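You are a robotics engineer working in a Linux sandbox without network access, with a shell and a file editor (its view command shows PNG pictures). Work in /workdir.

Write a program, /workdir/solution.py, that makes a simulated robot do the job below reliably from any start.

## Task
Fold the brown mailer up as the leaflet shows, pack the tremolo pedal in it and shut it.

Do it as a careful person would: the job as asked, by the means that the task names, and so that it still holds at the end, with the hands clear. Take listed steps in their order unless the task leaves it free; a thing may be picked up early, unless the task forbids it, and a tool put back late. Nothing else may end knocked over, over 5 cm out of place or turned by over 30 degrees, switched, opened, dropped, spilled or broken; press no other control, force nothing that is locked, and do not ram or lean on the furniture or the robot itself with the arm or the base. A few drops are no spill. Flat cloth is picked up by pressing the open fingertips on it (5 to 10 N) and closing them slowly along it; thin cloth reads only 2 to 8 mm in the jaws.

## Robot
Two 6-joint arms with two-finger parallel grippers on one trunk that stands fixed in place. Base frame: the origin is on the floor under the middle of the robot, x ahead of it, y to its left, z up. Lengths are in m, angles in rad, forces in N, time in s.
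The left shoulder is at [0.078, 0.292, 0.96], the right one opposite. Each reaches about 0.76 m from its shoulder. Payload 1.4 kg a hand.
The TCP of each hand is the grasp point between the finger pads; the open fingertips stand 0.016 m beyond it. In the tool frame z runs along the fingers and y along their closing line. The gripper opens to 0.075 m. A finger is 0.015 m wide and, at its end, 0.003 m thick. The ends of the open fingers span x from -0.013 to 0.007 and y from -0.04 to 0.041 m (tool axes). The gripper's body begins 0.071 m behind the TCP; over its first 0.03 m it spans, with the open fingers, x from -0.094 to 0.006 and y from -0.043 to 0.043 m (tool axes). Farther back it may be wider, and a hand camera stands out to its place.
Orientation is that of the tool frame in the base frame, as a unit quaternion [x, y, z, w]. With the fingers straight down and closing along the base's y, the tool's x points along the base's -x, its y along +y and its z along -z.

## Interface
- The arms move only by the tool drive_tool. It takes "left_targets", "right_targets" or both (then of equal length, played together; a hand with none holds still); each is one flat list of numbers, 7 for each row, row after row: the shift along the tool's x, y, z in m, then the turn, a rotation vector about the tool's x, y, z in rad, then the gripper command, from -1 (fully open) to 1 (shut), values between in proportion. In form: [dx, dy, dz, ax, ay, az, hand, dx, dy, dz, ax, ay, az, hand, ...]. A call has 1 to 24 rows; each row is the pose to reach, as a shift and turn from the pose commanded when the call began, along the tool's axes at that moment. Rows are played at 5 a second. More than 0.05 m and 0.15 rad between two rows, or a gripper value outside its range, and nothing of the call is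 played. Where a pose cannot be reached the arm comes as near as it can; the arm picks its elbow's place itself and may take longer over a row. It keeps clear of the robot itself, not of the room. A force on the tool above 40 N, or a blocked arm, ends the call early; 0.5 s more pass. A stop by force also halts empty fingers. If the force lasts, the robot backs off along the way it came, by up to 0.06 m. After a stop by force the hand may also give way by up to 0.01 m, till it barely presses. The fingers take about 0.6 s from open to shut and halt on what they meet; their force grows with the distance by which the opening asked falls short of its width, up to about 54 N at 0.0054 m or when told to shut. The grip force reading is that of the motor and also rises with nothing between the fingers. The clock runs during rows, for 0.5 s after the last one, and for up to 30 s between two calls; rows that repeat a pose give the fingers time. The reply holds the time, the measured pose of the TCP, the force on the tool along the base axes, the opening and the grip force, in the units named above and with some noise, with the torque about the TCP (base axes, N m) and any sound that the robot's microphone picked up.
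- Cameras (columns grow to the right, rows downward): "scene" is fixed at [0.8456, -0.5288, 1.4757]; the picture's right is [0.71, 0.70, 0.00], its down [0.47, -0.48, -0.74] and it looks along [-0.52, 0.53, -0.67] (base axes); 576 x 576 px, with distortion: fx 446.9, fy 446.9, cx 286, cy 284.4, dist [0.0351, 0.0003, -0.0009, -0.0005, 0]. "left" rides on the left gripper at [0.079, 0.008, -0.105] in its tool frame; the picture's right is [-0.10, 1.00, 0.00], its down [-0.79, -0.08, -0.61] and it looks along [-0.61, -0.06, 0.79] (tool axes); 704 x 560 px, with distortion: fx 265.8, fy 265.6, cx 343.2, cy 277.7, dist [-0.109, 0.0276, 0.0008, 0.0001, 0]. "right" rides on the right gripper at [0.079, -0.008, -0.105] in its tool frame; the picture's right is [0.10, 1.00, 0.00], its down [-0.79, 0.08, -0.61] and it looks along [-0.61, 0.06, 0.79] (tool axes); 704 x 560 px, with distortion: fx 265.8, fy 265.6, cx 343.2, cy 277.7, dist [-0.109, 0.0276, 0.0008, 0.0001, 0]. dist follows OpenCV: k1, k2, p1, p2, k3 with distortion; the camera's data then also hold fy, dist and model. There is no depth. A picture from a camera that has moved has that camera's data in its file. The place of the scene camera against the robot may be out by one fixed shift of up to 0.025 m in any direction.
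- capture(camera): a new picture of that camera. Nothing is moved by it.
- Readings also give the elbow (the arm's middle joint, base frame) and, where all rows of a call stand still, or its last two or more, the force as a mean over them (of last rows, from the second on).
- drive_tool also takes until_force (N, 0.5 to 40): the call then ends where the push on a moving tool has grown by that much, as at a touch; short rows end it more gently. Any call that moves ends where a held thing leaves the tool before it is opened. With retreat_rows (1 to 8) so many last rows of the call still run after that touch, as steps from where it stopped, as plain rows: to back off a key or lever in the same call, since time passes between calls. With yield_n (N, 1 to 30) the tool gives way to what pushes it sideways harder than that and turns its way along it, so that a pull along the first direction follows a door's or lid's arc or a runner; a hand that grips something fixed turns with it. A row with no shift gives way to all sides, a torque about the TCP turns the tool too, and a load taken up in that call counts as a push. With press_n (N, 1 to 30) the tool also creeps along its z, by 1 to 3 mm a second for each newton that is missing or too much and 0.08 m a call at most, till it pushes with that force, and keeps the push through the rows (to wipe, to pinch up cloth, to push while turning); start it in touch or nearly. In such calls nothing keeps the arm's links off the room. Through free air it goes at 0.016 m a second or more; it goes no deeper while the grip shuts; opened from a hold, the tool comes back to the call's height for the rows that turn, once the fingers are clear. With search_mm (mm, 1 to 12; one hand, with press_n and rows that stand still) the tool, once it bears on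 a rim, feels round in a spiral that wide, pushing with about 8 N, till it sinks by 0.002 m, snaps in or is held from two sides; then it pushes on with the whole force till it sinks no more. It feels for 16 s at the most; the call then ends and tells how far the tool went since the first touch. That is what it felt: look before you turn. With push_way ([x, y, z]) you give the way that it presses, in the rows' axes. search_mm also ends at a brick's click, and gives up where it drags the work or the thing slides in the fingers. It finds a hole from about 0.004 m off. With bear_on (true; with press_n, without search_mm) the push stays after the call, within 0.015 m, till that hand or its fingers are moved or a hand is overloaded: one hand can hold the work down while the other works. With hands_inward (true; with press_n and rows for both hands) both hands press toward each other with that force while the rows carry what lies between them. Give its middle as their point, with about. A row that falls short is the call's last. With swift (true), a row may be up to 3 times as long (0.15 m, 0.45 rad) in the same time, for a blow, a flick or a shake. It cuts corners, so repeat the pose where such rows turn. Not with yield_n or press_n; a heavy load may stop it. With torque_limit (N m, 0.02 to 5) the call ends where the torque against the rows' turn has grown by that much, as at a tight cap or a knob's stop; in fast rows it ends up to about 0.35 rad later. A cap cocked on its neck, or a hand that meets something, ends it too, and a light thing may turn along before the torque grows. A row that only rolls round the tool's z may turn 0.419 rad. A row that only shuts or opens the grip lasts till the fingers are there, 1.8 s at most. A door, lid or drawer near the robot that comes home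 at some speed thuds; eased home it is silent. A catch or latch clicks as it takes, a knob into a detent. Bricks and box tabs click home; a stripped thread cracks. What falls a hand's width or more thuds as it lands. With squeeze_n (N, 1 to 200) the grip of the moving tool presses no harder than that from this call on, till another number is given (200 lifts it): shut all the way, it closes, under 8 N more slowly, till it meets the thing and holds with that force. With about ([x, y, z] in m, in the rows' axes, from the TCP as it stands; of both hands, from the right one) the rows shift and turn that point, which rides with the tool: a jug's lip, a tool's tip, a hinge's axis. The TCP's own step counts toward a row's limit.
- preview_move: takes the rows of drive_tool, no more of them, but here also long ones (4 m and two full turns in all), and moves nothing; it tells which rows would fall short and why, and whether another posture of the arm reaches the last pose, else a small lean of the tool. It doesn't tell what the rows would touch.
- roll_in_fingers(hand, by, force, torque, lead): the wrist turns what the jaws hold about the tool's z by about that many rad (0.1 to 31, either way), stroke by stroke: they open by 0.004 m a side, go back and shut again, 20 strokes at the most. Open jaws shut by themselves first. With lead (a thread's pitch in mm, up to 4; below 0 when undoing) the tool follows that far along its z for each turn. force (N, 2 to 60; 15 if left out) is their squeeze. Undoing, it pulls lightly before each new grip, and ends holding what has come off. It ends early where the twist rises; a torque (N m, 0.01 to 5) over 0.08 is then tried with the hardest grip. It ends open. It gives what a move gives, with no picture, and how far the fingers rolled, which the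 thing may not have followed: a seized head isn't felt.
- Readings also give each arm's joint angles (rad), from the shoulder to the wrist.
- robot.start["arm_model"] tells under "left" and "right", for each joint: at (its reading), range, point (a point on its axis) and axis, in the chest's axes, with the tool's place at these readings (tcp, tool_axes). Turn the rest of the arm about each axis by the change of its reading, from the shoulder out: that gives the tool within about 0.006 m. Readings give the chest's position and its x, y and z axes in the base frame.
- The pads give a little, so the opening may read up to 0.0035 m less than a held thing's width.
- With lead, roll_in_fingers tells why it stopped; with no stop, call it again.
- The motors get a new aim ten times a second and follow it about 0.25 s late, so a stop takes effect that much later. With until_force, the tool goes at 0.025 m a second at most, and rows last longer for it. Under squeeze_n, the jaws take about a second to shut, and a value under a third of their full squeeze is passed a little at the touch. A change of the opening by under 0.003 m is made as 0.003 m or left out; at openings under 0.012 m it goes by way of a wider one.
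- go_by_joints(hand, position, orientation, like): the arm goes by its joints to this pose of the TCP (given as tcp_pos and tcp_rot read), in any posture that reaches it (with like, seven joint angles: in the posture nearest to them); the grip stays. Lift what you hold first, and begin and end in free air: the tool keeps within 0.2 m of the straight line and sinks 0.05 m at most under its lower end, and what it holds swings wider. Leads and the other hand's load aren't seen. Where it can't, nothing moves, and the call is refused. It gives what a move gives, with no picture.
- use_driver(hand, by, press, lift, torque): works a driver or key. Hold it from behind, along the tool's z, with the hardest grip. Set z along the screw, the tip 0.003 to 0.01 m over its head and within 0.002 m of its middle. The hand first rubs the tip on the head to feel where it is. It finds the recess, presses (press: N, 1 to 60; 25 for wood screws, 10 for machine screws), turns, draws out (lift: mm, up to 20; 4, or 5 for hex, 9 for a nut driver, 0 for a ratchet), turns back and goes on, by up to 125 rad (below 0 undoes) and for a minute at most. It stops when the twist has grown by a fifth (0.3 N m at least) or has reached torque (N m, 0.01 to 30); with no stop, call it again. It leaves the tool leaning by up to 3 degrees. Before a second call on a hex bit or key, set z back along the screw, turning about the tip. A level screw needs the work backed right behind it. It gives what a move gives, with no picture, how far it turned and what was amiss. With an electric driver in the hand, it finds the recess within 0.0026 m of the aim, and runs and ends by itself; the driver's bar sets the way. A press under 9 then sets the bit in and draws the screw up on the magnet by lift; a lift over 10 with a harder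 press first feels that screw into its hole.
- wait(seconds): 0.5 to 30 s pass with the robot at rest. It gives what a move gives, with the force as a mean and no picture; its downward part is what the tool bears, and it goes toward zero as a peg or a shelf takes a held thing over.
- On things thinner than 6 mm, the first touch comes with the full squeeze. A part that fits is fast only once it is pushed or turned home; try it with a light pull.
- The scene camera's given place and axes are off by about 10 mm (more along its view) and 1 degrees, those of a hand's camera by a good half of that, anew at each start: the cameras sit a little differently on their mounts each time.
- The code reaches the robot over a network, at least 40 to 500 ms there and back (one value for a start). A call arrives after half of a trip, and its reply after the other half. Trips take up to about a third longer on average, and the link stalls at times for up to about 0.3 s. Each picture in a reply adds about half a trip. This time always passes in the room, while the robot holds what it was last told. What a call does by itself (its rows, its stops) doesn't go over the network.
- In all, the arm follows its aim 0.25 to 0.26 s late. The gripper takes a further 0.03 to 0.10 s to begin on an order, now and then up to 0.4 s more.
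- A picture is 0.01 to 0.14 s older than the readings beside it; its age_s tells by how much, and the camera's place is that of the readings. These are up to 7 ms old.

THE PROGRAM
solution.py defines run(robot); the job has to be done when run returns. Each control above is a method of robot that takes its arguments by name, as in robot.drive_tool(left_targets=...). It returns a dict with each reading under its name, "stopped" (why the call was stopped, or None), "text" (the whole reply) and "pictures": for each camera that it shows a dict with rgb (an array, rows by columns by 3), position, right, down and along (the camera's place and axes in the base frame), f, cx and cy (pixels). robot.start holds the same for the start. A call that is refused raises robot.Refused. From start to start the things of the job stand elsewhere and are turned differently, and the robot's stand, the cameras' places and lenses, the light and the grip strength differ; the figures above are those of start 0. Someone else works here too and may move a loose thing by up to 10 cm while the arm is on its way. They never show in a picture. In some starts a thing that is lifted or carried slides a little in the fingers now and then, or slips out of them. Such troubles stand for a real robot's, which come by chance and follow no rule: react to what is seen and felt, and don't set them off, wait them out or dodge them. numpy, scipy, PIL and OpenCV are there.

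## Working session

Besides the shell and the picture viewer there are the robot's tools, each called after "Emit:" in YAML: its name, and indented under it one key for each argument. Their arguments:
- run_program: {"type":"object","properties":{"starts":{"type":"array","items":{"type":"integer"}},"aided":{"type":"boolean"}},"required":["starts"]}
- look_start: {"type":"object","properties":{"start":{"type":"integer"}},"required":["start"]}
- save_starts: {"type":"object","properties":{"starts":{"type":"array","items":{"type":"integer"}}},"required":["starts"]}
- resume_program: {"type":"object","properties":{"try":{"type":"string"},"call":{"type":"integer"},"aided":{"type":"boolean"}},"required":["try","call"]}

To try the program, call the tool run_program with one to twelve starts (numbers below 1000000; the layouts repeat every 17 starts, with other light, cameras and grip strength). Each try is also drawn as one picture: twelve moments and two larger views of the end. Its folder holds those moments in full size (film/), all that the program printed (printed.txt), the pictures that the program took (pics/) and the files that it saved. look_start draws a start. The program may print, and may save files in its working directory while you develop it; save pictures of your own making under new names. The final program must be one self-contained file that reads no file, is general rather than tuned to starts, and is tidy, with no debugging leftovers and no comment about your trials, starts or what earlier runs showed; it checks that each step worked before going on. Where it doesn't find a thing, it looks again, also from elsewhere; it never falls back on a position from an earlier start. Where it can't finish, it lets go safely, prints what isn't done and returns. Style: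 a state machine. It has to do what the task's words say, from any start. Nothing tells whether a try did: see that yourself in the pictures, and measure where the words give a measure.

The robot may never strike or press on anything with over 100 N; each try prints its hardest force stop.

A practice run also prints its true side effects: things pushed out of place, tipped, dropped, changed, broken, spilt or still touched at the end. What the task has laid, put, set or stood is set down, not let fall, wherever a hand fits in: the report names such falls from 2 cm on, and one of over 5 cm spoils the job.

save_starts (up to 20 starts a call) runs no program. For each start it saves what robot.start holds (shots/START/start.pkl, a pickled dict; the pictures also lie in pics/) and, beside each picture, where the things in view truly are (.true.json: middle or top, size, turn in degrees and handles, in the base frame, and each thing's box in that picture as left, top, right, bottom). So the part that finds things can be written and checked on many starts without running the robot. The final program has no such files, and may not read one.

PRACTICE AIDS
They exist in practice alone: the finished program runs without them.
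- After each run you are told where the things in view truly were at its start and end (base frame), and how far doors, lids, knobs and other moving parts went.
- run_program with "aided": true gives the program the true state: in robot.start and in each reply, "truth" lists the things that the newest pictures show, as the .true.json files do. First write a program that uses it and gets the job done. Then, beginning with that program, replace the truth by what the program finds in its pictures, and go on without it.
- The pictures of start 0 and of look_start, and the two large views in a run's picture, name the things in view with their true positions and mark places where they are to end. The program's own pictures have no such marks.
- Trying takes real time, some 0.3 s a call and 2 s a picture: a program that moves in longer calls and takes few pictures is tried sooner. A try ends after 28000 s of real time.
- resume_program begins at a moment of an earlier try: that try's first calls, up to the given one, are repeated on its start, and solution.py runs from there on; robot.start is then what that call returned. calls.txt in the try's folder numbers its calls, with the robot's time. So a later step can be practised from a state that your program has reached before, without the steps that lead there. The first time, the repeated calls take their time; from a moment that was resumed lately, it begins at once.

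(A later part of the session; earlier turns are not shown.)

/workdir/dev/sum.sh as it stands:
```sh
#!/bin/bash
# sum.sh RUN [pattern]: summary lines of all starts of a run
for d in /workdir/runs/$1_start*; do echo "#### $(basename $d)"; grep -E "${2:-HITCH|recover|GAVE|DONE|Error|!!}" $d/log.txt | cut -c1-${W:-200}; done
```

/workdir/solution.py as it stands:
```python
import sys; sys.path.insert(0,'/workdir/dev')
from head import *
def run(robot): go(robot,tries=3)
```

```bash
cd /workdir; cat dev/src/b_sight.py; cat dev/harness.py; cat dev/head.py
```

```text
# ---------------------------------------------------------------- pictures

CARD_WARMTH, PEDAL_WARMTH = 0.47, 0.75       # log(red / blue) over that of the table


class Picture:
    """A picture reduced to the warmth of its colours, blank where it is dark or shows the robot."""

    def __init__(self, data, place, play, robot_parts):
        self.data, self.place = data, place
        self.play = np.repeat([play[0], np.radians(play[1])], 3)        # how far the camera may be off
        rgb = cv2.GaussianBlur(data["rgb"].astype(np.float32), (0, 0), 0.7) + 4
        hidden = np.zeros(rgb.shape[:2], np.uint8)
        for part in robot_parts:
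            if apply(inverse(place), part)[:, 2].min() > 15:
                hull = cv2.convexHull(self.project(part).astype(np.int32))
                cv2.fillConvexPoly(hidden, hull, 1)
                cv2.polylines(hidden, [hull], True, 1, 7)
        warmth, light = np.log(rgb[..., 0] / rgb[..., 2]), rgb.mean(2)
        self.known = (hidden == 0) & (light > 0.27 * np.percentile(light, 90))
        values = warmth[self.known] if self.known.any() else np.zeros(1)
        self.warmth = warmth - np.median(values[values < np.percentile(values, 8) + 0.07])
        self.maps = {}

    def project(self, points, place=None):
        p = apply(inverse(self.place if place is None else place), points)
        x, y = np.moveaxis(np.clip(p[..., :2] / np.maximum(p[..., 2:], 1e-3), -2.6, 2.6), -1, 0)
        k1, k2, p1, p2, k3 = self.data["dist"]
        r2 = x * x + y * y
        gain = 1 + r2 * (k1 + r2 * (k2 + r2 * k3))
        return np.stack([self.data["f"] * (x * gain + 2 * p1 * x * y + p2 * (r2 + 2 * x * x)) + self.data["cx"],
                         self.data["fy"] * (y * gain + p1 * (r2 + 2 * y * y) + 2 * p2 * x * y) + self.data["cy"]], -1)

    def likeness(self, thing):
        """1 where a pixel has the thing's colour, -1 where it has not, 0 where that can't be told."""
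        if thing not in self.maps:
            self.maps[thing] = (np.clip(thing.colour(self.warmth), -1, 1) * self.known).astype(np.float32)
        return self.maps[thing]

    def sample(self, thing, pixels):
        return map_coordinates(self.likeness(thing), [pixels[..., 1], pixels[..., 0]], order=1)


def camera_place(data):
    return pose(np.array(data["position"]) * 1000,
                nearest_rotation(np.array([data["right"], data["down"], data["along"]], float).T))


# ---------------------------------------------------------------- finding things by their outlines

class Thing:
    """Flat faces on the table. A state is a dict with x, y, turn and the angles of its creases."""

    def __init__(self, outlines, thickness, face_poses, colour):
        self.face_poses, self.colour = face_poses, colour
        self.faces, self.spans, first = {}, [], 0
        for key, outline in outlines.items():
            rim = []
            for corner, side in zip(outline, np.roll(outline, -1, 0) - outline):
                length = np.linalg.norm(side)
                count = int(length / 5) + 1
                rim += [[(*corner + side * t / count, thickness / 2), (*side / length, 0), (0, 0, thickness / 2)]
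                        for t in range(count)]
            self.faces[key] = np.array(rim)
            self.spans.append(slice(first, first + len(rim)))
            first += len(rim)

    def rim(self, state):
        """Points round all faces in the base frame, the way along at each, and half the thickness across."""
        T = state_pose(state)
        poses = self.face_poses(state)
        rims = []
        for key, rim in self.faces.items():
            P = T @ poses[key]
            rims.append(rim @ P[:3, :3].T + [P[:3, 3], (0, 0, 0), (0, 0, 0)])
        return np.concatenate(rims).transpose(1, 0, 2)

    def cover(self, picture, rims, place=None):
        """The pixels that faces with these rims cover."""
        mask = np.zeros(picture.known.shape, np.uint8)
        for rim in rims:
            pixels = np.round(picture.project(rim, place) * 8).astype(np.int32)
            for span in self.spans:
                cv2.fillPoly(mask, [pixels[span]], 1, shift=3)
        return mask


def state_pose(state):
    return flat_pose(state["x"], state["y"], state["turn"])


def pose_state(T):
    return {"x": T[0, 3], "y": T[1, 3], "turn": heading(T)}


def block(size):
    """A block with the pedal's colour, its length along y."""
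    outlines, poses = {}, {}
    for axis, R in enumerate((ry(90), rx(90), np.eye(3))):
        for sign in (-1, 1):
            outlines[axis, sign] = np.array([(1, 1), (-1, 1), (-1, -1), (1, -1)]) * np.abs(R.T @ size)[:2] / 2
            poses[axis, sign] = pose(np.array(size) / 2 * (sign * np.eye(3)[axis] + [0, 0, 1]), R)
    return Thing(outlines, 0, lambda state: poses, lambda warmth: (warmth - PEDAL_WARMTH) / 0.25)


MAILER = Thing({key: panel.outline for key, panel in PANELS.items()}, CARD, panel_poses,
               lambda warmth: (2 * warmth / CARD_WARMTH - 1) * (warmth < PEDAL_WARMTH))
PEDAL = block((42, 92, 31))


def merit_of(pictures, thing, sample):
    """A measure of how much of the thing's colour a state covers, less what else it covers; at most about 1 a picture."""
    def covers(state):
        points = thing.rim(state)[:1]
        return [thing.cover(picture, points) > 0 for picture in pictures]

    areas = [500.0 + cover.sum() for cover in covers(sample)]
    return lambda state: sum(picture.likeness(thing)[cover].sum() / area
                             for picture, cover, area in zip(pictures, covers(state), areas))


def climb(merit, state, spread):
    """Change the state, by steps that begin as large as spread, till its merit grows no more."""
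    best = merit(state)
    for scale in (1, 1, 0.5, 0.5, 0.25):
        for key, step in spread.items():
            for sign in (1, -1):
                for _ in range(3):
                    trial = {**state, key: state[key] + sign * scale * step}
                    score = merit(trial)
                    if score < best + 2e-4:
                        break
                    state, best = trial, score
    return state


def sweep(pictures, thing, state, reach, turns):
    """Likely states within reach of the given one, the best first."""
    points = thing.rim({**state, "x": 0, "y": 0, "turn": 0})[0] - [0, 0, TABLE_Z]
    points = np.concatenate([(0.7 * points[span] + 0.3 * points[span].mean(0))[::6] for span in thing.spans])
    steps = np.arange(-reach, reach + 1, 15)
    places = np.array([(state["x"] + a, state["y"] + b, TABLE_Z) for a in steps for b in steps])
    found = []
    for turn in state["turn"] + np.array(turns):
        cloud = places[:, None] + points @ rz(turn).T
        scores = sum(picture.sample(thing, picture.project(cloud)).mean(1) for picture in pictures)
        x, y, _ = places[scores.argmax()]
        found.append((scores.max(), {**state, "x": x, "y": y, "turn": turn}))
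    return [state for _, state in sorted(found, key=lambda item: -item[0])]


def match_edges(picture, place, thing, rim, reach):
    """Pair points of the thing's silhouette with the nearest edges in the picture."""
    points, along, across = rim
    cover = thing.cover(picture, (points + across, points - across), place)
    middle = picture.project(points, place)
    normals = (picture.project(points + along, place) - middle)[:, ::-1] * [1, -1]
    normals /= np.linalg.norm(normals, axis=1)[:, None] + 1e-12
    sides = np.sign(np.sum((picture.project(points + across, place) - middle) * normals, 1))
    index, sides, normals = np.tile(np.arange(len(points)), 2), np.r_[sides, -sides][:, None], np.r_[normals, -normals]
    pixels = picture.project(points[index] + sides * across[index], place)

    def beside(offsets):
        return pixels[:, None] + np.array(offsets)[:, None] * normals[:, None]

    probes = beside([-2, 2, 4])
    covered = map_coordinates(cover, [probes[..., 1], probes[..., 0]], order=0, cval=1)
    keep = (covered == [1, 0, 0]).all(1)
    index, sides, normals, pixels = index[keep], sides[keep], normals[keep], pixels[keep]
    offsets = np.arange(-reach - 2, reach + 2.6, 0.5)
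    values = picture.sample(thing, beside(offsets))
    before, after, offsets = values[:, 4:-5], values[:, 5:-4], offsets[4:-5]
    edges = (before > 0) & (after <= 0) & (values[:, :-9] > 0.3) & (values[:, 9:] < -0.3)
    offsets = np.where(edges, offsets + 0.5 * before / np.maximum(before - after, 1e-6), np.inf)
    offsets = offsets[np.arange(len(offsets)), np.abs(offsets).argmin(1)]
    hit = np.isfinite(offsets)
    missed = ~hit & (np.abs(picture.sample(thing, beside([-3, 3]))) > 0.5).all(1)
    return index[hit], sides[hit], normals[hit], pixels[hit] + offsets[hit, None] * normals[hit], missed.sum()


def nudged(place, change):
    return place @ pose(change[:3], rotation(change[3:]))


@dataclass
class Sighting:
    state: dict
    places: list            # of the cameras
    covariance: np.ndarray  # of the free parts of the state, then of those places
    hits: int               # points of the silhouette that lie on an edge
    share: float            # their share among those that could be told

    def good(self, hits=60, share=0.7):
        return self.hits >= hits and self.share >= share


def fit(pictures, thing, state, spread):
    """Lay the silhouette on the edges, by changing what spread names and the places of the cameras."""
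    scales = np.concatenate([list(spread.values()), *[picture.play for picture in pictures]])

    def unpack(x):
        x = x * scales
        return ({**state, **{key: state.get(key, 0) + change for key, change in zip(spread, x)}},
                [nudged(picture.place, change) for picture, change in zip(pictures, x[len(spread):].reshape(-1, 6))])

    def gaps(x):
        trial, places = unpack(x)
        points, _, across = thing.rim(trial)
        return np.concatenate([np.sum((picture.project(points[index] + sides * across[index], place) - edges) * normals, 1)
                               for picture, place, (index, sides, normals, edges, _) in zip(pictures, places, matches)])

    x = np.zeros(len(scales))
    for reach in (16, 12, 8, 5, 4, 3, 3):
        trial, places = unpack(x)
        matches = [match_edges(picture, place, thing, thing.rim(trial), reach) for picture, place in zip(pictures, places)]
        gap = gaps(x)
        J = np.array([(gaps(x + change) - gap) / 1e-3 for change in np.eye(len(x)) * 1e-3]).T
        change = np.zeros(len(x))
        for _ in range(6):
            weights = 2.5 / reach ** 2 / (1 + ((gap + J @ change) / (0.3 * reach)) ** 2)
            information = J.T @ (J * weights[:, None]) + np.eye(len(x))
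            change = -np.linalg.solve(information, J.T @ (weights * gap) + x)
        x += change
    hits = int(np.sum(np.abs(gaps(x)) < 2))
    return Sighting(*unpack(x), np.linalg.inv(information) * np.outer(scales, scales), hits,
                    hits / (1 + len(gap) + sum(match[-1] for match in matches)))
"development harness: truth instead of perception, checkpoints, logs"
import sys,glob,pickle,os,types,json,time,traceback
sys.path.insert(0,'/workdir/dev')
import numpy as np
def load():
    m=types.ModuleType('sol'); sys.modules['sol']=m
    src='\n\n'.join(open(f).read() for f in sorted(glob.glob('/workdir/dev/src/*.py')))
    open('/workdir/tmp/sol_all.py','w').write(src)
    exec(compile(src,'/workdir/tmp/sol_all.py','exec'),m.__dict__); return m
S=load()
LAST={}; _fit=S.fit; _ls=S.least_squares
def fit(*a): LAST['fit']=_fit(*a); return LAST['fit']
S.fit=fit
def ls(f,*a,**k): r=_ls(f,*a,**k); LAST['misfit']=np.linalg.norm(r.fun[:-len(r.x)].reshape(-1,6),axis=1); return r
S.least_squares=ls
KEY={'front wall':'front','back wall':'back','lid':'lid','tuck flap':'tuck'}; SH={'front':'F','back':'B','lid':'L','tuck':'T'}
for s,n in ((1,'left'),(-1,'right')):
    for a,k,c in (('front ear','front ear','fe'),('back ear','back ear','be'),('outer wall','outer','o'),('wall top','top','t'),('inner wall','inner','i'),('lid wing','wing','w')):
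        KEY[n+' '+a]=(k,s); SH[k,s]=n[0]+c
class Dev(S.Job):
    gauge=np.eye(4); npic=0
    def setup(s,robot):
        s.log=open('log.txt','w'); s.texts=open('texts.txt','w'); s.trace=[]; s.verbose=True; s.looks=[]; s.pedals=[]; s.shots=[]; s.npic=0; s.wall=time.time()
    def absorb(s,r):
        if not r.get('truth'): return
        s.seen=set()
        for t in r['truth']:
            if t['name']=='brown mailer': s.rawbox=S.flat_pose(t['centre'][0]*1000,t['centre'][1]*1000,t['yaw']+90); s.tbox=s.gauge@s.rawbox; s.ttilt=(t['tilt'],t['centre'][2]*1000-741)
            elif t['name']=='tremolo pedal': s.tpedal=t
            elif t['name'][13:] in KEY: s.tang[KEY[t['name'][13:]]]=t['now']; s.seen.add(KEY[t['name'][13:]])
    def call(s,name,**a):
        r=super().call(name,**a); s.ncall+=1; s.absorb(r); s.grasp={n:r.get(n+'_grasp_force',0) for n in ('left','right')}; s.time=r.get('time',s.time)
        odd=[l for l in r['text'].split('\n') if any(w in l for w in ('sound','heard','short','stopped','click'))]
        print(s.ncall,r['text'],file=s.texts)
        if odd: s.say('   !!',' | '.join(odd)[:260])
        return r
    def say(s,*a): print(*a,file=s.log); s.log.flush()
    def plan(s,arm,ways,step,turn):
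        rows=super().plan(arm,ways,step,turn); s.last[arm.name]=(ways[-1],rows); return rows
    fine=0
    def move(s,work=(),hold=(),**k):
        if s.fine==1 and work and not hold and len(work)>1:
            for w in work: ok=s.move1([w],**k)
            return ok
        return s.move1(work,hold,**k)
    def move1(s,work=(),hold=(),**k):
        s.last={}; a0=dict(s.tang); ok=super().move(work,hold,**k)
        f=sys._getframe(2); o='%d %s:'%(s.ncall,f.f_code.co_name[:10])
        for arm in (s.work,s.hold):
            if arm.name in s.last:
                if s.grasp[arm.name]>2 and arm.opening>1: o+=' g%.0f'%s.grasp[arm.name]
                w=s.last[arm.name][0]; o+=' %s%s F%s w%.0f'%(arm.name[0].upper(),np.round(s.where(arm,w.finger,w.x)).astype(int).tolist(),np.round(s.box_vector(arm.felt)).astype(int).tolist(),arm.opening)
        D=S.inverse(S.state_pose(s.mailer) if hasattr(s,'mailer') else s.box)@s.tbox; e=np.round([D[0,3],D[1,3],S.heading(D),*s.ttilt]).astype(int)
        if np.abs(e).max()>1: o+=' box%s'%e.tolist()
        o+=' '+' '.join('%s%d'%(SH[k],round(v)) for k,v in s.tang.items() if abs(v-s.shown.get(k,0))>(0.9 if s.fine else 2.5))
        s.shown.update({k:v for k,v in s.tang.items() if abs(v-s.shown.get(k,0))>(0.9 if s.fine else 2.5)})
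        s.trace.append(dict(call=s.ncall,tag=f.f_code.co_name,rows={n:[(r.commanded,r.width,r.goal) for r in v[1]] for n,v in s.last.items()},now={a.name:(a.q,a.row.width,a.tip()) for a in s.arms.values()},box=s.tbox,a0=a0,a1=dict(s.tang)))
        if s.verbose: s.say(o.replace(', ',','))
        return ok
    def picture(s,arm=None,play=(1.0,0.25)):
        p=super().picture(arm,play); s.npic+=1; s.lastpic=p
        s.shots.append((s.npic,arm.name if arm else 'scene',p.place,play,[part for e in s.arms.values() for part in e.parts()])); return p
    def look(s):
        s.shots=[]; before=dict(s.mailer); expected=dict(s.expected); t=time.process_time(); ok=False
        try: super().look(); ok=True
        finally:
            s.looks.append(dict(tag=sys._getframe(1).f_code.co_name,shots=s.shots,before=before,expected=expected,locked=set(s.locked),truth={**S.pose_state(s.tbox),**s.tang},found=dict(s.mailer),ok=ok)); s.shots=[]
            if not ok: s.say('   look#%d FAILED %d %.2f'%(len(s.looks)-1,LAST['fit'].hits,LAST['fit'].share))
            if ok: s.say('   look#%d'%(len(s.looks)-1),'%d %.2f'%(LAST['fit'].hits,LAST['fit'].share),'err',err(s),' '.join('%s%d/%d'%(SH[k],round(s.mailer[k]),round(v)) for k,v in s.tang.items() if abs(v-s.mailer[k])>3 or k in (expected or {})),'%.1fs'%(time.process_time()-t))
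    def adjust(s,seen):
        t=time.process_time()
        try: super().adjust(seen)
        finally:
            s.gauge=S.state_pose(s.mailer)@S.inverse(s.rawbox); s.tbox=s.gauge@s.rawbox
            s.say('   calib n%d misfit %.1f max %.1f gauge'%(len(seen),LAST['misfit'].mean(),LAST['misfit'].max()),np.round([*(s.tbox-s.rawbox)[:2,3],S.heading(s.gauge)],1).tolist(),'at',np.round([s.mailer[k] for k in('x','y','turn')]).tolist(),'%.0fs'%(time.process_time()-t))
    def spot_pedal(s):
        s.shots=[]; before=dict(s.pedal); ok=super().spot_pedal(); t=getattr(s,'tpedal',None)
        s.pedals.append(dict(shots=s.shots,before=before,truth=t,gauge=s.gauge))
        if t:
            D=S.inverse(s.gauge@S.flat_pose(t['centre'][0]*1000,t['centre'][1]*1000,t['yaw']-90))@S.state_pose(s.pedal)
            s.say('   pedal',bool(ok),'true',t['centre'],t['yaw'],'tilt',t.get('tilt'),'err',np.round([D[0,3],D[1,3],(S.heading(D)+90)%180-90],1).tolist())
        return ok
    def pedal_in_box(s):
        r=super().pedal_in_box(); p=s.lastpic; top=[(u,v,35) for u in range(-36,37,4) for v in range(-70,71,4)]; t=getattr(s,'tpedal',None)
        s.say('   in box',r,'%.2f'%np.mean(p.sample(S.PEDAL,p.project(S.apply(s.box,top)))>0.3),'true',t and np.round(S.apply(S.inverse(s.rawbox),np.array(t['centre'])*1000)).tolist(),t and (round(t['yaw']+90-S.heading(s.rawbox)),t.get('tilt'))); return r
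    def choose_grasp(s):
        g=super().choose_grasp(); s.say('   grasp',round(S.heading(g[0])),g[1:]); return g
    def snap(s,*cams):
        for c in cams: s.call('capture',camera=c)
    def checkpoint(s,name):
        s.call('wait',seconds=0.5)
        s.say('== %s call %d t=%.0f wall=%.0f'%(name,s.ncall,s.time,time.time()-s.wall),' '.join('%s%d'%(SH[k],round(v)) for k,v in s.tang.items() if abs(v)>2))
        d={k:v for k,v in s.__dict__.items() if k not in('robot','log','trace','texts','looks','shots','pedals','lastpic')}
        pickle.dump(d,open('/workdir/tmp/ck/%s.pkl'%ckname(s.lastreply()),'wb'))
    def lastreply(s): return dict(time=s.time,left_tcp_pos=s.arms[1].reading[:3,3]/1000)
    def finish(s):
        pickle.dump((s.arms,s.trace),open('trace.pkl','wb')); pickle.dump(s.looks,open('looks.pkl','wb')); pickle.dump(s.pedals,open('pedals.pkl','wb'))
def ckname(r): return '%.1f_%d_%d'%(r['time'],round(r['left_tcp_pos'][0]*1e4),round(r['left_tcp_pos'][1]*1e4))
def nearest_ck(r):
    want=np.array([float(x) for x in ckname(r).split('_')]); best=None
    for f in sorted(glob.glob('/workdir/tmp/ck/*.pkl'),key=os.path.getmtime,reverse=True):
        d=np.abs(np.array([float(x) for x in os.path.basename(f)[:-4].split('_')])-want)@[20,1,1]
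        if best is None or d<best[0]-1e-6: best=(d,f)
    if best[0]>6: print('checkpoint far',best,want)
    return best[1]
class Aided(Dev):
    def locate(s,*a,**k): s.box=s.tbox.copy(); s.angles={**dict(back=79,front=60),**{k:v for k,v in s.tang.items() if not(isinstance(s.robot,object) and type(s.robot).__name__=='Fake')}}
def make(robot,cls=Aided,cal='004_start15'):
    if robot.start['time']>0:
        j=cls.__new__(cls); j.__dict__.update(pickle.load(open(nearest_ck(robot.start),'rb'))); j.robot=robot
    else:
        j=cls(robot); j.ncall=0; j.tang={}; j.shown={}; j.time=0; j.absorb(robot.start)
        if cal:
            C=pickle.load(open('/workdir/tmp/cal.pkl','rb'))
            for a in j.arms.values():
                x=C[cal,a.name][0]; a.offset=x[:6]; a.sag=x[15:21]; a.stand=S.pose([x[12]*1000,x[13]*1000,0],S.rotation([0,0,x[14]])); a.stay()
            j.locate()
    j.setup(robot); return j
def play(robot,steps,**k):
    j=make(robot,**k)
    try:
        for st in steps:
            name,*args=st if isinstance(st,tuple) else (st,)
            if callable(name): name(j); continue
            getattr(j,name)(*args); j.checkpoint(name+str([a for a in args if np.isscalar(a)] or ''))
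    finally: j.finish()
    return j
def err(j,state=None,T=None):
    D=S.inverse(j.tbox)@(S.state_pose(state or j.mailer) if T is None else T); return np.round([D[0,3],D[1,3],S.heading(D)],1).tolist()

def go(robot,state=None,until=None,tries=2,before=None,fine=()):
    j=make(robot,cls=Dev,cal=None); state=state or getattr(j,'next','survey'); hitches=S.Counter()
    try:
        if before: before(j)
        while state and state!=until:
            j.side,method,following,again=S.STATES[state]; j.fine=2 if state in fine or fine=='all' else 0
            try:
                getattr(j,method)(); j.next=following; j.checkpoint(state); state=following
            except (S.Hitch,robot.Refused) as h:
                j.say('!!!! HITCH',state,str(h)[:200]); hitches[state]+=1
                ok=j.recover()
                j.next=again; j.checkpoint('recovered' if ok else 'NOT RECOVERED')
                if hitches[state]>=tries or not ok: j.say('GAVE UP'); break
                state=again
        if not state: j.say('DONE')
    except Exception: j.say(traceback.format_exc()); raise
    finally: j.finish()
    return j
import sys; sys.path.insert(0,'/workdir/dev')
from harness import *
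Way=S.Way; tilt=S.tilt; on_wall=S.on_wall; square_to_wall=S.square_to_wall
def fine(j): j.fine=1
def mid(j): j.fine=2
def coarse(j): j.fine=0
def pic(j): j.snap('scene')
def ck(j): j.checkpoint('ck')
def left(j): j.side=1
def right(j): j.side=-1
def ang(j): j.say('      ',' '.join('%s%.1f'%(SH[k],j.tang[k]) for k in (('outer',j.side),('top',j.side),('inner',j.side),'front','back')))
```

```bash
cd /workdir; W=230 dev/sum.sh 082 "HITCH|recover|GAVE|DONE|Error|!! .*(stop|short)|in box"
```

```text
#### 082_start34
   !! stopped in row 5 (left hand): the force on the tool passed its limit at 40 N (the readings are from after the stop); the commanded pose is now the measured one
!!!! HITCH front wall stopped in row 5 (left hand): the force on the tool passed its limit at 40 N (the readings are from after the stop); the commanded pose is now the measured one
== recovered call 136 t=280 wall=911 lbe-13 lw20 B73 rbe-13 F78
   !! stopped in row 3 (right hand): the held thing left the tool; the commanded pose is now the measured one
   !! stopped in row 3 (left hand): the held thing left the tool; the commanded pose is now the measured one
   !! stopped in row 1 (left hand): the held thing left the tool; the commanded pose is now the measured one
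   in box False 0.00 true [201.0, -191.0, 16.0] (103, 0)
   in box True 0.43 true [-1.0, -2.0, 19.0] (175, 0)
   !! stopped in row 7 (right hand): the held thing left the tool; the commanded pose is now the measured one
!!!! HITCH lid the lid did not stay shut
== recovered call 354 t=748 wall=2502 lt84 lo90 li95 lbe89 ri97 rfe89 rt82 ro90 lfe89 lw90 B91 rbe89 F89 L92 rw90 T88
!!!! HITCH lid the lid stands half open
== recovered call 363 t=757 wall=2519 lt84 lo90 li95 lbe89 ri97 rfe89 rt82 ro90 lfe89 lw90 B91 rbe89 F89 L92 rw90 T88
!!!! HITCH lid the lid stands half open
== recovered call 372 t=766 wall=2536 lt84 lo90 li95 lbe89 ri97 rfe89 rt82 ro90 lfe89 lw90 B91 rbe89 F89 L92 rw90 T88
GAVE UP
#### 082_start36
!!!! HITCH place blank the blank would not slide into place
== recovered call 140 t=243 wall=763 
   !! stopped in row 8 (right hand): the held thing left the tool; the commanded pose is now the measured one
   !! stopped in row 3 (right hand): the held thing left the tool; the commanded pose is now the measured one
   !! stopped in row 4 (left hand): the held thing left the tool; the commanded pose is now the measured one
   in box False 0.05 true [198.0, -197.0, 16.0] (102, 0)
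   in box True 0.35 true [-1.0, 1.0, 19.0] (176, 0)
   !! stopped in row 5 (right hand): the held thing left the tool; the commanded pose is now the measured one
DONE
#### 082_start37
   !! stopped in row 1 (right hand): the held thing left the tool; the commanded pose is now the measured one
!!!! HITCH left side locked the side did not click home
== recovered call 290 t=650 wall=2289 B89 rbe89 lw-3 lbe89 ro90 rt83 ri96 lo90 rfe89 F90 lfe89 lt75 li104
   in box False 0.06 true [194.0, -201.0, 16.0] (101, 0)
   in box True 0.46 true [-2.0, 1.0, 19.0] (177, 0)
   !! stopped in row 5 (right hand): the held thing left the tool; the commanded pose is now the measured one
DONE
#### 082_start39
   !! stopped in row 3 (right hand): the held thing left the tool; the commanded pose is now the measured one
   !! stopped in row 3 (left hand): the held thing left the tool; the commanded pose is now the measured one
   in box False 0.07 true [184.0, -183.0, 16.0] (101, 0)
   in box True 0.36 true [-2.0, -1.0, 19.0] (174, 0)
   !! stopped in row 7 (right hand): the held thing left the tool; the commanded pose is now the measured one
DONE
#### 082_start41
!!!! HITCH back wall the mailer was not found
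GAVE UP
#### 082_start43
!!!! HITCH clear pedal the pedal is not in the hand
== recovered call 31 t=68 wall=162 
   !! stopped in row 8 (right hand): the held thing left the tool; the commanded pose is now the measured one
   !! stopped in row 5 (left hand): the force on the tool passed its limit at 40 N (the readings are from after the stop); the commanded pose is now the measured one
!!!! HITCH front wall stopped in row 5 (left hand): the force on the tool passed its limit at 40 N (the readings are from after the stop); the commanded pose is now the measured one
== recovered call 173 t=413 wall=1209 lbe-12 lw21 B73 F76 rbe-12
   !! stopped in row 1 (right hand): the held thing left the tool; the commanded pose is now the measured one
   !! stopped in row 3 (left hand): the held thing left the tool; the commanded pose is now the measured one
   in box False 0.03 true [194.0, -201.0, 16.0] (-80, 0)
   in box True 0.46 true [-1.0, 0.0, 19.0] (-4, 0)
   !! stopped in row 7 (right hand): the held thing left the tool; the commanded pose is now the measured one
!!!! HITCH lid the lid did not stay shut
== recovered call 390 t=960 wall=2989 lbe89 lo90 lt80 lw90 B91 li99 L91 lfe89 F89 T88 rbe89 rw90 ro90 rfe89 ri97 rt82
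!!!! HITCH lid the lid stands half open
== recovered call 399 t=972 wall=3010 lbe89 lo90 lt80 lw90 B91 li99 L91 lfe89 F89 T88 rbe89 rw90 ro90 rfe89 ri97 rt82
!!!! HITCH lid the lid stands half open
== recovered call 408 t=984 wall=3030 lbe89 lo90 lt80 lw90 B91 li99 L91 lfe89 F89 T88 rbe89 rw90 ro90 rfe89 ri97 rt82
GAVE UP
#### 082_start44
!!!! HITCH clear pedal the pedal is not in the hand
== recovered call 32 t=53 wall=152 
   !! stopped in row 3 (right hand): the held thing left the tool; the commanded pose is now the measured one
!!!! HITCH left side locked the side did not click home
== recovered call 323 t=659 wall=2466 lw-3 B91 lbe89 rbe89 lo52 lt36 ro90 li71 rt82 rfe89 ri98 F91 lfe89
!!!! HITCH left side locked the side did not click home
== recovered call 357 t=723 wall=2680 lw-3 B91 lbe89 rbe89 lo52 lt39 ro90 li72 rt81 rfe89 ri98 F91 lfe89
!!!! HITCH left side locked the side did not click home
== recovered call 391 t=787 wall=2917 lw-3 B90 lbe89 rbe89 lo52 lt39 ro90 li72 rt81 rfe89 ri98 F91 lfe89
GAVE UP
#### 082_start46
!!!! HITCH place blank the blank would not slide into place
== recovered call 124 t=211 wall=658 
   !! stopped in row 8 (right hand): the held thing left the tool; the commanded pose is now the measured one
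   !! stopped in row 3 (right hand): the held thing left the tool; the commanded pose is now the measured one
   !! stopped in row 3 (left hand): the held thing left the tool; the commanded pose is now the measured one
   in box False 0.01 true [192.0, -198.0, 16.0] (-79, 0)
   in box True 0.42 true [-1.0, -2.0, 19.0] (-6, 0)
   !! stopped in row 7 (right hand): the held thing left the tool; the commanded pose is now the measured one
DONE
#### 082_start47
   !! stopped in row 1 (right hand): the held thing left the tool; the commanded pose is now the measured one
   !! stopped in row 4 (left hand): the held thing left the tool; the commanded pose is now the measured one
   in box False 0.03 true [193.0, -196.0, 16.0] (-78, 0)
   in box True 0.51 true [1.0, -0.0, 19.0] (-3, 0)
   !! stopped in row 7 (right hand): the held thing left the tool; the commanded pose is now the measured one
DONE
#### 082_start48
   !! stopped in row 16 (right hand): the held thing left the tool; the commanded pose is now the measured one
   !! stopped in row 3 (right hand): the held thing left the tool; the commanded pose is now the measured one
   !! stopped in row 4 (left hand): the held thing left the tool; the commanded pose is now the measured one
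   in box False 0.00 true [208.0, -167.0, 16.0] (148, 0)
!!!! HITCH pack pedal the pedal does not lie still
== recovered call 318 t=670 wall=2281 lo90 lt80 li99 lbe89 lfe89 B89 F90 lw-3 rbe89 ro90 rfe89 rt82 ri98
   in box False 0.01 true [208.0, -167.0, 16.0] (148, 0)
   in box True 0.46 true [-2.0, 1.0, 19.0] (175, 0)
   !! stopped in row 7 (right hand): the held thing left the tool; the commanded pose is now the measured one
DONE
#### 082_start49
!!!! HITCH right side locked the side did not click home
== recovered call 177 t=386 wall=1397 lfe-14 F90 lbe-15 B87 rfe89 ro90 lw20 rbe90 rt74 ri105
   !! stopped in row 1 (left hand): the held thing left the tool; the commanded pose is now the measured one
   in box False 0.02 true [172.0, -185.0, 16.0] (163, 0)
!!!! HITCH pack pedal the pedal does not lie still
== recovered call 287 t=603 wall=2156 lfe89 lo90 F90 lt85 li94 lbe90 B89 rfe89 ro90 lw-3 rbe89 rt80 ri99
   in box False 0.04 true [172.0, -185.0, 16.0] (163, 0)
   in box True 0.42 true [-1.0, 0.0, 19.0] (177, 0)
   !! stopped in row 5 (right hand): the held thing left the tool; the commanded pose is now the measured one
DONE
#### 082_start50
   !! stopped in row 1 (right hand): the held thing left the tool; the commanded pose is now the measured one
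   !! stopped in row 15 (right hand): the force on the tool passed its limit at 40 N (the readings are from after the stop); the commanded pose is now the measured one
!!!! HITCH left ears stopped in row 15 (right hand): the force on the tool passed its limit at 40 N (the readings are from after the stop); the commanded pose is now the measured one
== recovered call 260 t=583 wall=2142 rfe89 B88 lbe83 lw-3 F90 rt83 ro90 ri97 rbe89 lfe84
   !! stopped in row 3 (left hand): the held thing left the tool; the commanded pose is now the measured one
   in box True 0.12 true [190.0, -198.0, 16.0] (-78, 0)
   !! stopped in row 7 (right hand): the held thing left the tool; the commanded pose is now the measured one
   !! stopped in row 5 (right hand): the held thing left the tool; the commanded pose is now the measured one
DONE
```

```bash
cd /workdir; cat /tmp/l1.py; echo ------; cat /tmp/l2.py; echo -----; cat /tmp/f3.py; echo ----; cat dev/clear.py
```

```text
import sys; sys.path.insert(0,'/workdir/dev'); sys.path.insert(0,'/tmp')
from harness import *
from util import load_pic
def pics_of(run,L):
    files=sorted(glob.glob('/workdir/runs/%s/pics/*.png'%run),key=lambda s:int(os.path.basename(s).split('_')[0]))
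    return [S.Picture(load_pic(files[n-1+OFF]),place,play,parts) for n,name,place,play,parts in L['shots']],[os.path.basename(files[n-1+OFF]) for n,*_ in L['shots']],[x[1] for x in L['shots']]
OFF=3
class J(S.Eyes):
    def __init__(s,pics,L):
        s.pics=list(pics); s.mailer=dict(L['before']); s.box=S.state_pose(s.mailer); s.locked=L['locked']
        n=sum(x[1]!='scene' for x in L['shots'][:2])
        s.arms={k:types.SimpleNamespace(row=types.SimpleNamespace(force=np.array([k>=n]))) for k in (0,1)}
    def picture(s,*a): return s.pics.pop(0) if len(s.pics)>1 else s.pics[0]
_fit=S.fit; last=[None]
def fit(*a): last[0]=_fit(*a); return last[0]
S.fit=fit
def redo(run,i,L):
    pics,f,n=pics_of(run,L); assert all(a.split('_')[1][:-4]==b for a,b in zip(f,n)),(f,n)
    j=J(pics,L); t=time.process_time()
    try: j.look(L['expected']); ok=1
    except S.Hitch: ok=0
    T={**dict.fromkeys(S.CREASES,0),**L['truth']}; D=S.inverse(S.state_pose(T))@S.state_pose(j.mailer)
    print(run[4:],i,L['tag'][:9],'' if ok else 'FAIL',last[0].hits,'%.2f'%last[0].share,np.round([D[0,3],D[1,3],S.heading(D)]).astype(int).tolist(),' '.join('%s%d/%d'%(SH[k],round(j.mailer[k]),round(T[k])) for k in (L['expected'] or {})),'%.1fs'%(time.process_time()-t))
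    return j,pics
if __name__=='__main__':
    for run in sys.argv[1:]:
        for i,L in enumerate(pickle.load(open('/workdir/runs/%s/looks.pkl'%run,'rb'))):
            if L['expected']: redo(run,i,L)
------
import sys; sys.path.insert(0,'/tmp')
from l1 import *
from p1 import draw
from PIL import Image
import cv2
rows=[]
for a in sys.argv[1:]:
    run,i=a.split(':'); L=pickle.load(open('/workdir/runs/%s/looks.pkl'%run,'rb'))[int(i)]
    j,pics=redo(run,int(i),L); g=last[0]
    ims=[cv2.resize(draw(p,S.MAILER,g.state,pl),(560,448)) for p,pl in zip(pics,g.places)]
    rows.append(np.hstack((ims+[ims[0]*0]*2)[:max(2,int(os.environ.get('N',2)))]))
Image.fromarray(np.vstack(rows)).save('/workdir/tmp/a.png')
-----
"whole job with a fake robot: syntax and clearances"
import sys; sys.path.insert(0,'/workdir/dev')
from clear import *
os.chdir('/workdir/tmp')
j=make(Fake(15),cls=Dev,cal=None); j.verbose=False; j.side=-1
j.rawbox=j.tbox=j.box=S.FLAT_PLACE; j.ttilt=(0,0); j.mailer.update(S.pose_state(j.tbox)); j.calibrated=True
S.require=lambda *a:None
def look():
    j.mailer.update(j.expected); j.expected={}; j.tbox=j.box=S.state_pose(j.mailer)
j.look=look; j.carry=lambda w,**k:j.move(w,**k); j.spot_pedal=lambda:True
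class P:
    def sample(s,*a): return np.zeros(3)
    def project(s,*a): return 0
j.lastpic=P(); j.picture=lambda *a:P(); j.pedal=dict(x=620,y=-175,turn=-78)
j.rest(); state='open way'
while state:
    j.side,m,state,_=S.STATES[state]; getattr(j,m)()
    if m in('side_locked',): pass
j.side=-1; j.lid(); j.adrift=True; j.recover()
print(j.time)
check(j.arms,j.trace,card=False)
----
"clearances along a trace: clear.py [run dir] ; or a fake run of solution.py with no argument"
import sys,os; sys.path.insert(0,'/workdir/dev')
from harness import *
import geo,cv2
from scipy.spatial import ConvexHull,cKDTree
from scipy.spatial.transform import Rotation
def surface(V,d=7):
    H=ConvexHull(V); out=[V]
    for t in H.simplices:
        a,b,c=V[t]; n=int(max(np.linalg.norm(b-a),np.linalg.norm(c-a),np.linalg.norm(c-b))/d)+1
        i,j=np.triu_indices(n+1); out.append(a+np.outer(i/n,b-a)+np.outer((n-j)/n,c-a))
    P=np.vstack(out); _,k=np.unique(np.round(P/(d*.6)),axis=0,return_index=True); return np.vstack([V,P[k]])
HC={}
def cloud(arm,tip,w,q):
    q,miss=arm.solve(tip@S.inverse(S.TIP),q); T,P,A=arm.chain(q); wi=int(round(w/2))*2
    if wi not in HC: HC[wi]={n:surface(v,3.5 if n[0]=='f' else 7) for n,v in geo.hand(wi).items()}
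    C={n:S.apply(T,v) for n,v in HC[wi].items()}
    c6=S.apply(T,[-44,0,0]); c5=P[4]+A[4]*((c6-P[4])@A[4]); c4=P[3]+A[3]*((c5-P[3])@A[3]); c3=P[2]+A[2]*((c4-P[2])@A[2])
    for n,a,b,r in (('m6',c6-T[:3,2]*150,c6-T[:3,2]*195,32),('m5',c5-A[4]*20*A[0][2],c5-A[4]*88*A[0][2],30),('m4',c4-A[3]*40,c4+A[3]*40,33),('fore',c4,c3,33)):
        C[n]=np.vstack([geo.cyl(a+(b-a)*t,a+(b-a)*(t+.1),r,16) for t in np.linspace(0,.9,5)]+[[a,b]])
    return C,q,miss
SDF={}
for k,p in S.PANELS.items():
    im=np.ones((900,900),np.uint8); cv2.fillPoly(im,[np.round(p.outline[:,::-1]+400).astype(np.int32)],0); SDF[k]=cv2.distanceTransform(im,cv2.DIST_L2,5)
def bodydist(V):
    e=np.stack([V[:,0]-150,V[:,2]-850,np.abs(V[:,1])-422],1); c=np.stack([np.hypot(V[:,0]-60,np.abs(V[:,1])-300)-78,V[:,2]-859],1)
    return min((np.linalg.norm(np.maximum(x,0),axis=1)+np.minimum(x.max(1),0)).min() for x in (e,c))-5
def check(arms,trace,card=True,skip=()):
    arms={a.name:a for a in arms.values()}; state=None; cmd={}
    for t in trace:
        if state is None: state={n:(v[2],v[1],v[0]) for n,v in t['now'].items()}
        n=max(len(v) for v in t['rows'].values()); worst={}
        def note(k,v,lim):
            if v<lim and v<worst.get(k,1e9): worst[k]=v
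        for i in sorted(set(list(range(0,n,2))+[n-1])):
            C={}
            for h in arms:
                if h in t['rows']:
                    r=t['rows'][h][min(i,len(t['rows'][h])-1)]; state[h]=(r[2],r[1],state[h][2]); cmd[h]=r[0]
                C[h],q,miss=cloud(arms[h],*state[h]); state[h]=(*state[h][:2],q)
                if h not in t['rows']: continue
                m=np.degrees(np.minimum(q-arms[h].limits[:,0],arms[h].limits[:,1]-q)); note('%s j%d'%(h[0],m.argmin()+1),m.min(),8); note(h[0]+' miss',-miss,-1)
                note(h[0]+' elbow',np.degrees(3.05-q[2]),12)
                for p,V in C[h].items():
                    if not(p[0]=='f' and p[-1]=='0'): note('%s.%s table'%(h[0],p),V[:,2].min()-740,8)
                    note('%s.%s leaflet'%(h[0],p),((790+0.8*(V[:,2]-740)-V[:,0]-V[:,1])/1.62).min(),0)
                    if p!='fore': note('%s.%s body'%(h[0],p),bodydist(V),12)
            names={h:np.concatenate([[p]*len(V) for p,V in C[h].items()]) for h in C}; A={h:np.vstack(list(C[h].values())) for h in C}
            d,k=cKDTree(A['left']).query(A['right'],distance_upper_bound=30); j=d.argmin()
            if d[j]<30: note('L.%s R.%s'%(names['left'][k[j]],names['right'][j]),d[j],12)
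            K={h:cloud(arms[h],cmd[h]@S.TIP,state[h][1],state[h][2])[0] for h in arms if h in cmd}
            if len(K)==2:
                N={h:np.concatenate([[p]*len(V) for p,V in K[h].items()]) for h in K}; B={h:np.vstack(list(K[h].values())) for h in K}
                d,k=cKDTree(B['left']).query(B['right'],distance_upper_bound=30); j=d.argmin()
                if d[j]<30: note('cmd L.%s R.%s'%(N['left'][k[j]],N['right'][j]),d[j],15)
            for h in t['rows']:
                for p,V in K[h].items():
                    if p!='fore': note('cmd %s.%s body'%(h[0],p),bodydist(V),8)
                q,miss=arms[h].solve(cmd[h],state[h][2]); m=np.degrees(np.minimum(q-arms[h].limits[:,0],arms[h].limits[:,1]-q)); note('cmd %s j%d'%(h[0],m.argmin()+1),m.min(),4)
            if card and i==n-1:
                PP=S.panel_poses(t['a1'])
                for h in arms:
                    for k,T in PP.items():
                        V=S.apply(S.inverse(t['box']@T),A[h]); ij=np.clip(np.round(V[:,:2]+400).astype(int),0,899)
                        d=np.hypot(SDF[k][ij[:,0],ij[:,1]],np.maximum(np.abs(V[:,2]-1.35)-1.35,0)); j=d.argmin()
                        if not(k=='base' and names[h][j][0]=='f'): note('%s.%s~%s'%(h[0],names[h][j],SH.get(k,k)),d[j],3)
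        if worst: print(t['call'],t['tag'][:10],'; '.join('%s %.0f'%kv for kv in worst.items()))
class Fake:
    def __init__(s,i=15):
        s.start=pickle.load(open(f'/workdir/runs/004_start{i}/log.pkl','rb'))[0] if i in(6,8,15) else pickle.load(open(f'/workdir/shots/{i}/start.pkl','rb'))
        s.r=dict(s.start,text='',stopped=None); s.arms={n:S.Arm(s.start,k) for k,n in S.NAME.items()}
    def put(s,n,T):
        a=s.arms[n]; a.reading=T; a.q=a.solve(T,a.q)[0]
        s.r[n+'_tcp_pos']=T[:3,3]/1000; s.r[n+'_tcp_rot']=Rotation.from_matrix(T[:3,:3]).as_quat(); s.r[n+'_joint angles']=np.insert(a.q,2,0)
    def drive_tool(s,squeeze_n=None,**k):
        for n,a in s.arms.items():
            if n+'_targets' in k:
                R=np.reshape(k[n+'_targets'],(-1,7)); T0=a.reading; P=np.eye(4)
                for r in R:
                    D=S.pose(r[:3]*1000,S.rotation(r[3:6])); E=S.inverse(P)@D; P=D; s.put(n,T0@D)
                    if np.linalg.norm(E[:3,3])>49 or np.linalg.norm(S.rotation_vector(E[:3,:3]))>0.149: print('LONG ROW',n)
                s.r[n+'_width']=(1-R[-1,6])*0.0375
        s.r['time']+=len(R)*.2+.8; return dict(s.r)
    def go_by_joints(s,**k): return dict(s.r)
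    Refused=KeyError
    def wait(s,seconds): s.r['time']+=seconds; return dict(s.r)
    def capture(s,camera): return dict(s.r)
if __name__=='__main__':
    if len(sys.argv)>1:
        d=sys.argv[1] if sys.argv[1]!='last' else max(glob.glob('/workdir/runs/*/'),key=os.path.getmtime)
        check(*pickle.load(open(d+'/trace.pkl','rb')))
    else:
        os.chdir('/workdir/tmp'); ns={}; exec(open('/workdir/solution.py').read(),ns); ns['run'](Fake())
        check(*pickle.load(open('trace.pkl','rb')),card=False)
```

```bash
cd /workdir; for s in 34 43 36 37 39 46 47 48 49 50; do echo "## $s"; awk '/== tuck call/{f=1} f' runs/082_start$s/log.txt | grep -E "look#" | cut -c1-200; done
```

```text
## 34
   look#26 430 0.92 err [0.1, -1.1, -0.2] rt85/82 L105/92 T76/88 1.7s
   look#27 387 0.97 err [-0.6, -1.1, -0.2] rt85/82 L106/92 T76/88 0.8s
   look#28 395 0.97 err [-0.8, -1.3, -0.3] rt85/82 L107/92 T76/88 0.8s
   look#29 395 0.98 err [-0.6, -1.3, -0.3] rt85/82 L108/92 T76/88 0.8s
## 43
   look#28 446 0.92 err [1.4, -1.2, 0.7] lt85/80 li95/99 L106/91 T75/88 1.0s
   look#29 400 0.94 err [0.6, -1.9, 0.5] lt85/80 li95/99 L106/91 T75/88 0.7s
   look#30 390 0.99 err [0.5, -2.0, 0.5] lt85/80 li95/99 L107/91 T75/88 1.0s
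   look#31 391 0.99 err [0.6, -1.8, 0.5] lt85/80 li95/99 L108/91 T75/88 0.5s
## 36
   look#33 497 0.93 err [-0.0, 1.5, 0.2] lt85/80 li95/100 L88/92 T88/88 1.1s
## 37
   look#28 463 0.93 err [0.9, -1.6, -0.4] L88/92 T90/88 lt85/80 li95/99 1.1s
## 39
   look#27 460 0.91 err [-0.4, 0.7, 0.2] rt85/81 L88/92 T90/88 1.0s
## 46
   look#35 468 0.89 err [0.5, -2.4, 0.4] L87/91 T90/89 lw87/90 rt85/80 ri95/99 lt85/80 li95/100 1.0s
## 47
   look#25 444 0.90 err [-0.0, -0.8, 0.2] lt85/81 L87/91 T89/88 1.3s
## 48
   look#30 428 0.94 err [0.4, -0.0, -0.7] lt85/80 li95/99 L87/91 T89/88 rt85/82 1.0s
## 49
   look#27 467 0.91 err [1.2, 0.2, -0.1] lw86/90 L88/91 rt85/80 ri95/99 T87/88 1.1s
## 50
   look#29 454 0.91 err [-0.4, -1.1, -0.0] L87/91 T90/88 lt85/81 li95/99 1.0s
```

```bash
cd /workdir; awk '/== measure call/{f=1} f' runs/082_start41/log.txt | cut -c1-220 | head -50; grep calib runs/082_start41/log.txt
```

```text
== measure call 93 t=145 wall=468 
94 press: R[79,13,-2] F[0,1,23] w0 
95 get_under: L[132,-124,8] F[-1,-1,1] w40 
96 get_under: L[132,-125,0] F[3,0,9] w40 
98 get_under: L[138,-114,10] F[0,-2,-1] w41 lw10
100 lift_wing: L[122,-158,58] F[0,0,-1] w40 lw22
101 let_go: R[65,29,84] F[2,-1,0] w0 
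   look#4 342 0.98 err [1.5, -0.8, 0.2] lw23/22 2.0s
== open way call 104 t=175 wall=567 lw22
106 press: R[-29,46,-7] F[-1,-1,22] w0 
107 raise_back: L[121,-138,25] F[-1,0,0] w0 
108 raise_back: L[123,-63,42] F[1,-5,-2] w0 box[2,-2,-3,0,0] B31 lw35 L3
109 raise_back: L[8,-54,54] F[2,-1,4] w0 box[2,-2,-3,0,0] B135 lw22 L-2
110 raise_back: R[-41,80,0] F[-5,3,16] w0 box[-18,-38,-2,0,0] B121 L0
111 raise_back: L[-27,-70,12] F[1,0,1] w0 box[-18,-38,-2,0,0] B71
113 raise_back: L[9,-187,129] F[1,0,0] w0 box[-17,-38,-2,0,0] B53
114 raise_back: R[-29,108,58] F[0,1,-3] w0 box[-7,-69,-5,17,48] lw17
115 rest: L[-2,-173,115] F[2,0,0] w0 R[0,173,114] F[-1,-1,-1] w0 box[24,-133,-57,37,29] 
   look#5 FAILED 189 0.35
!!!! HITCH back wall the mailer was not found
119 withdraw: L[-2,-173,115] F[0,0,0] w0 box[24,-133,-57,37,29] 
120 withdraw: L[-2,-173,115] F[0,0,0] w0 box[24,-133,-57,37,29] 
121 withdraw: R[0,-173,114] F[0,0,0] w0 box[24,-133,-57,37,29] 
122 withdraw: R[0,-173,114] F[0,1,0] w0 box[24,-133,-57,37,29] 
123 rest: R[0,-173,114] F[-1,-1,1] w0 L[-2,173,115] F[1,1,0] w0 box[24,-133,-57,37,29] 
124 take_view: R[0,-173,114] F[0,-1,-1] w0 L[-2,173,115] F[1,0,0] w0 box[24,-133,-57,37,29] 
   look#6 FAILED 192 0.35
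128 take_view: R[-29,-169,119] F[-2,0,0] w0 L[-28,169,119] F[0,-1,0] w0 box[24,-133,-57,37,29] 
   look#7 FAILED 142 0.28
132 take_view: R[0,-198,199] F[-1,0,0] w0 L[0,198,200] F[-1,0,0] w0 box[24,-133,-57,37,29] 
   look#8 FAILED 304 0.47
136 withdraw: L[0,-198,200] F[-1,-1,0] w0 box[24,-133,-57,37,29] 
137 withdraw: L[0,-198,200] F[-1,0,1] w0 box[24,-133,-57,37,29] 
138 withdraw: R[0,-198,200] F[-1,0,1] w0 box[24,-133,-57,37,29] 
139 withdraw: R[0,-198,199] F[-1,0,0] w0 box[24,-133,-57,37,29] 
140 rest: R[0,-173,115] F[-1,0,0] w0 L[-2,173,115] F[-1,0,0] w0 box[24,-133,-57,37,29] 
141 take_view: R[0,-173,115] F[-2,0,0] w0 L[-2,173,115] F[-1,1,0] w0 box[24,-133,-57,37,29] 
   look#9 FAILED 193 0.35
145 take_view: R[-30,-168,119] F[0,0,0] w0 L[-28,168,120] F[1,-1,0] w0 box[24,-133,-57,37,29] 
   look#10 FAILED 141 0.28
149 take_view: R[0,-198,200] F[0,0,-1] w0 L[0,197,200] F[-1,0,-1] w0 box[24,-133,-57,37,29] 
   look#11 FAILED 300 0.46
153 withdraw: L[1,-197,200] F[0,0,0] w0 box[24,-133,-57,37,29] 
154 withdraw: L[1,-197,200] F[-1,1,1] w0 box[24,-133,-57,37,29] 
155 withdraw: R[1,-198,200] F[-1,0,0] w0 box[24,-133,-57,37,29] 
156 withdraw: R[1,-198,200] F[0,0,0] w0 box[24,-133,-57,37,29] 
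157 rest: R[-1,-172,115] F[-3,0,-1] w0 L[-1,173,115] F[-1,1,0] w0 box[24,-133,-57,37,29] 
158 take_view: R[-1,-172,115] F[-1,0,0] w0 L[-1,173,115] F[0,1,0] w0 box[24,-133,-57,37,29] 
   look#12 FAILED 192 0.35
162 take_view: R[-29,-168,119] F[-1,0,0] w0 L[-28,168,119] F[1,-1,0] w0 box[24,-133,-57,37,29] 
   calib n9 misfit 0.7 max 1.1 gauge [2.7, 1.0, -0.5] at [318.0, 36.0, 34.0] 3s
   calib n19 misfit 1.3 max 2.3 gauge [1.9, 3.4, 0.1] at [384.0, 57.0, 12.0] 5s
```

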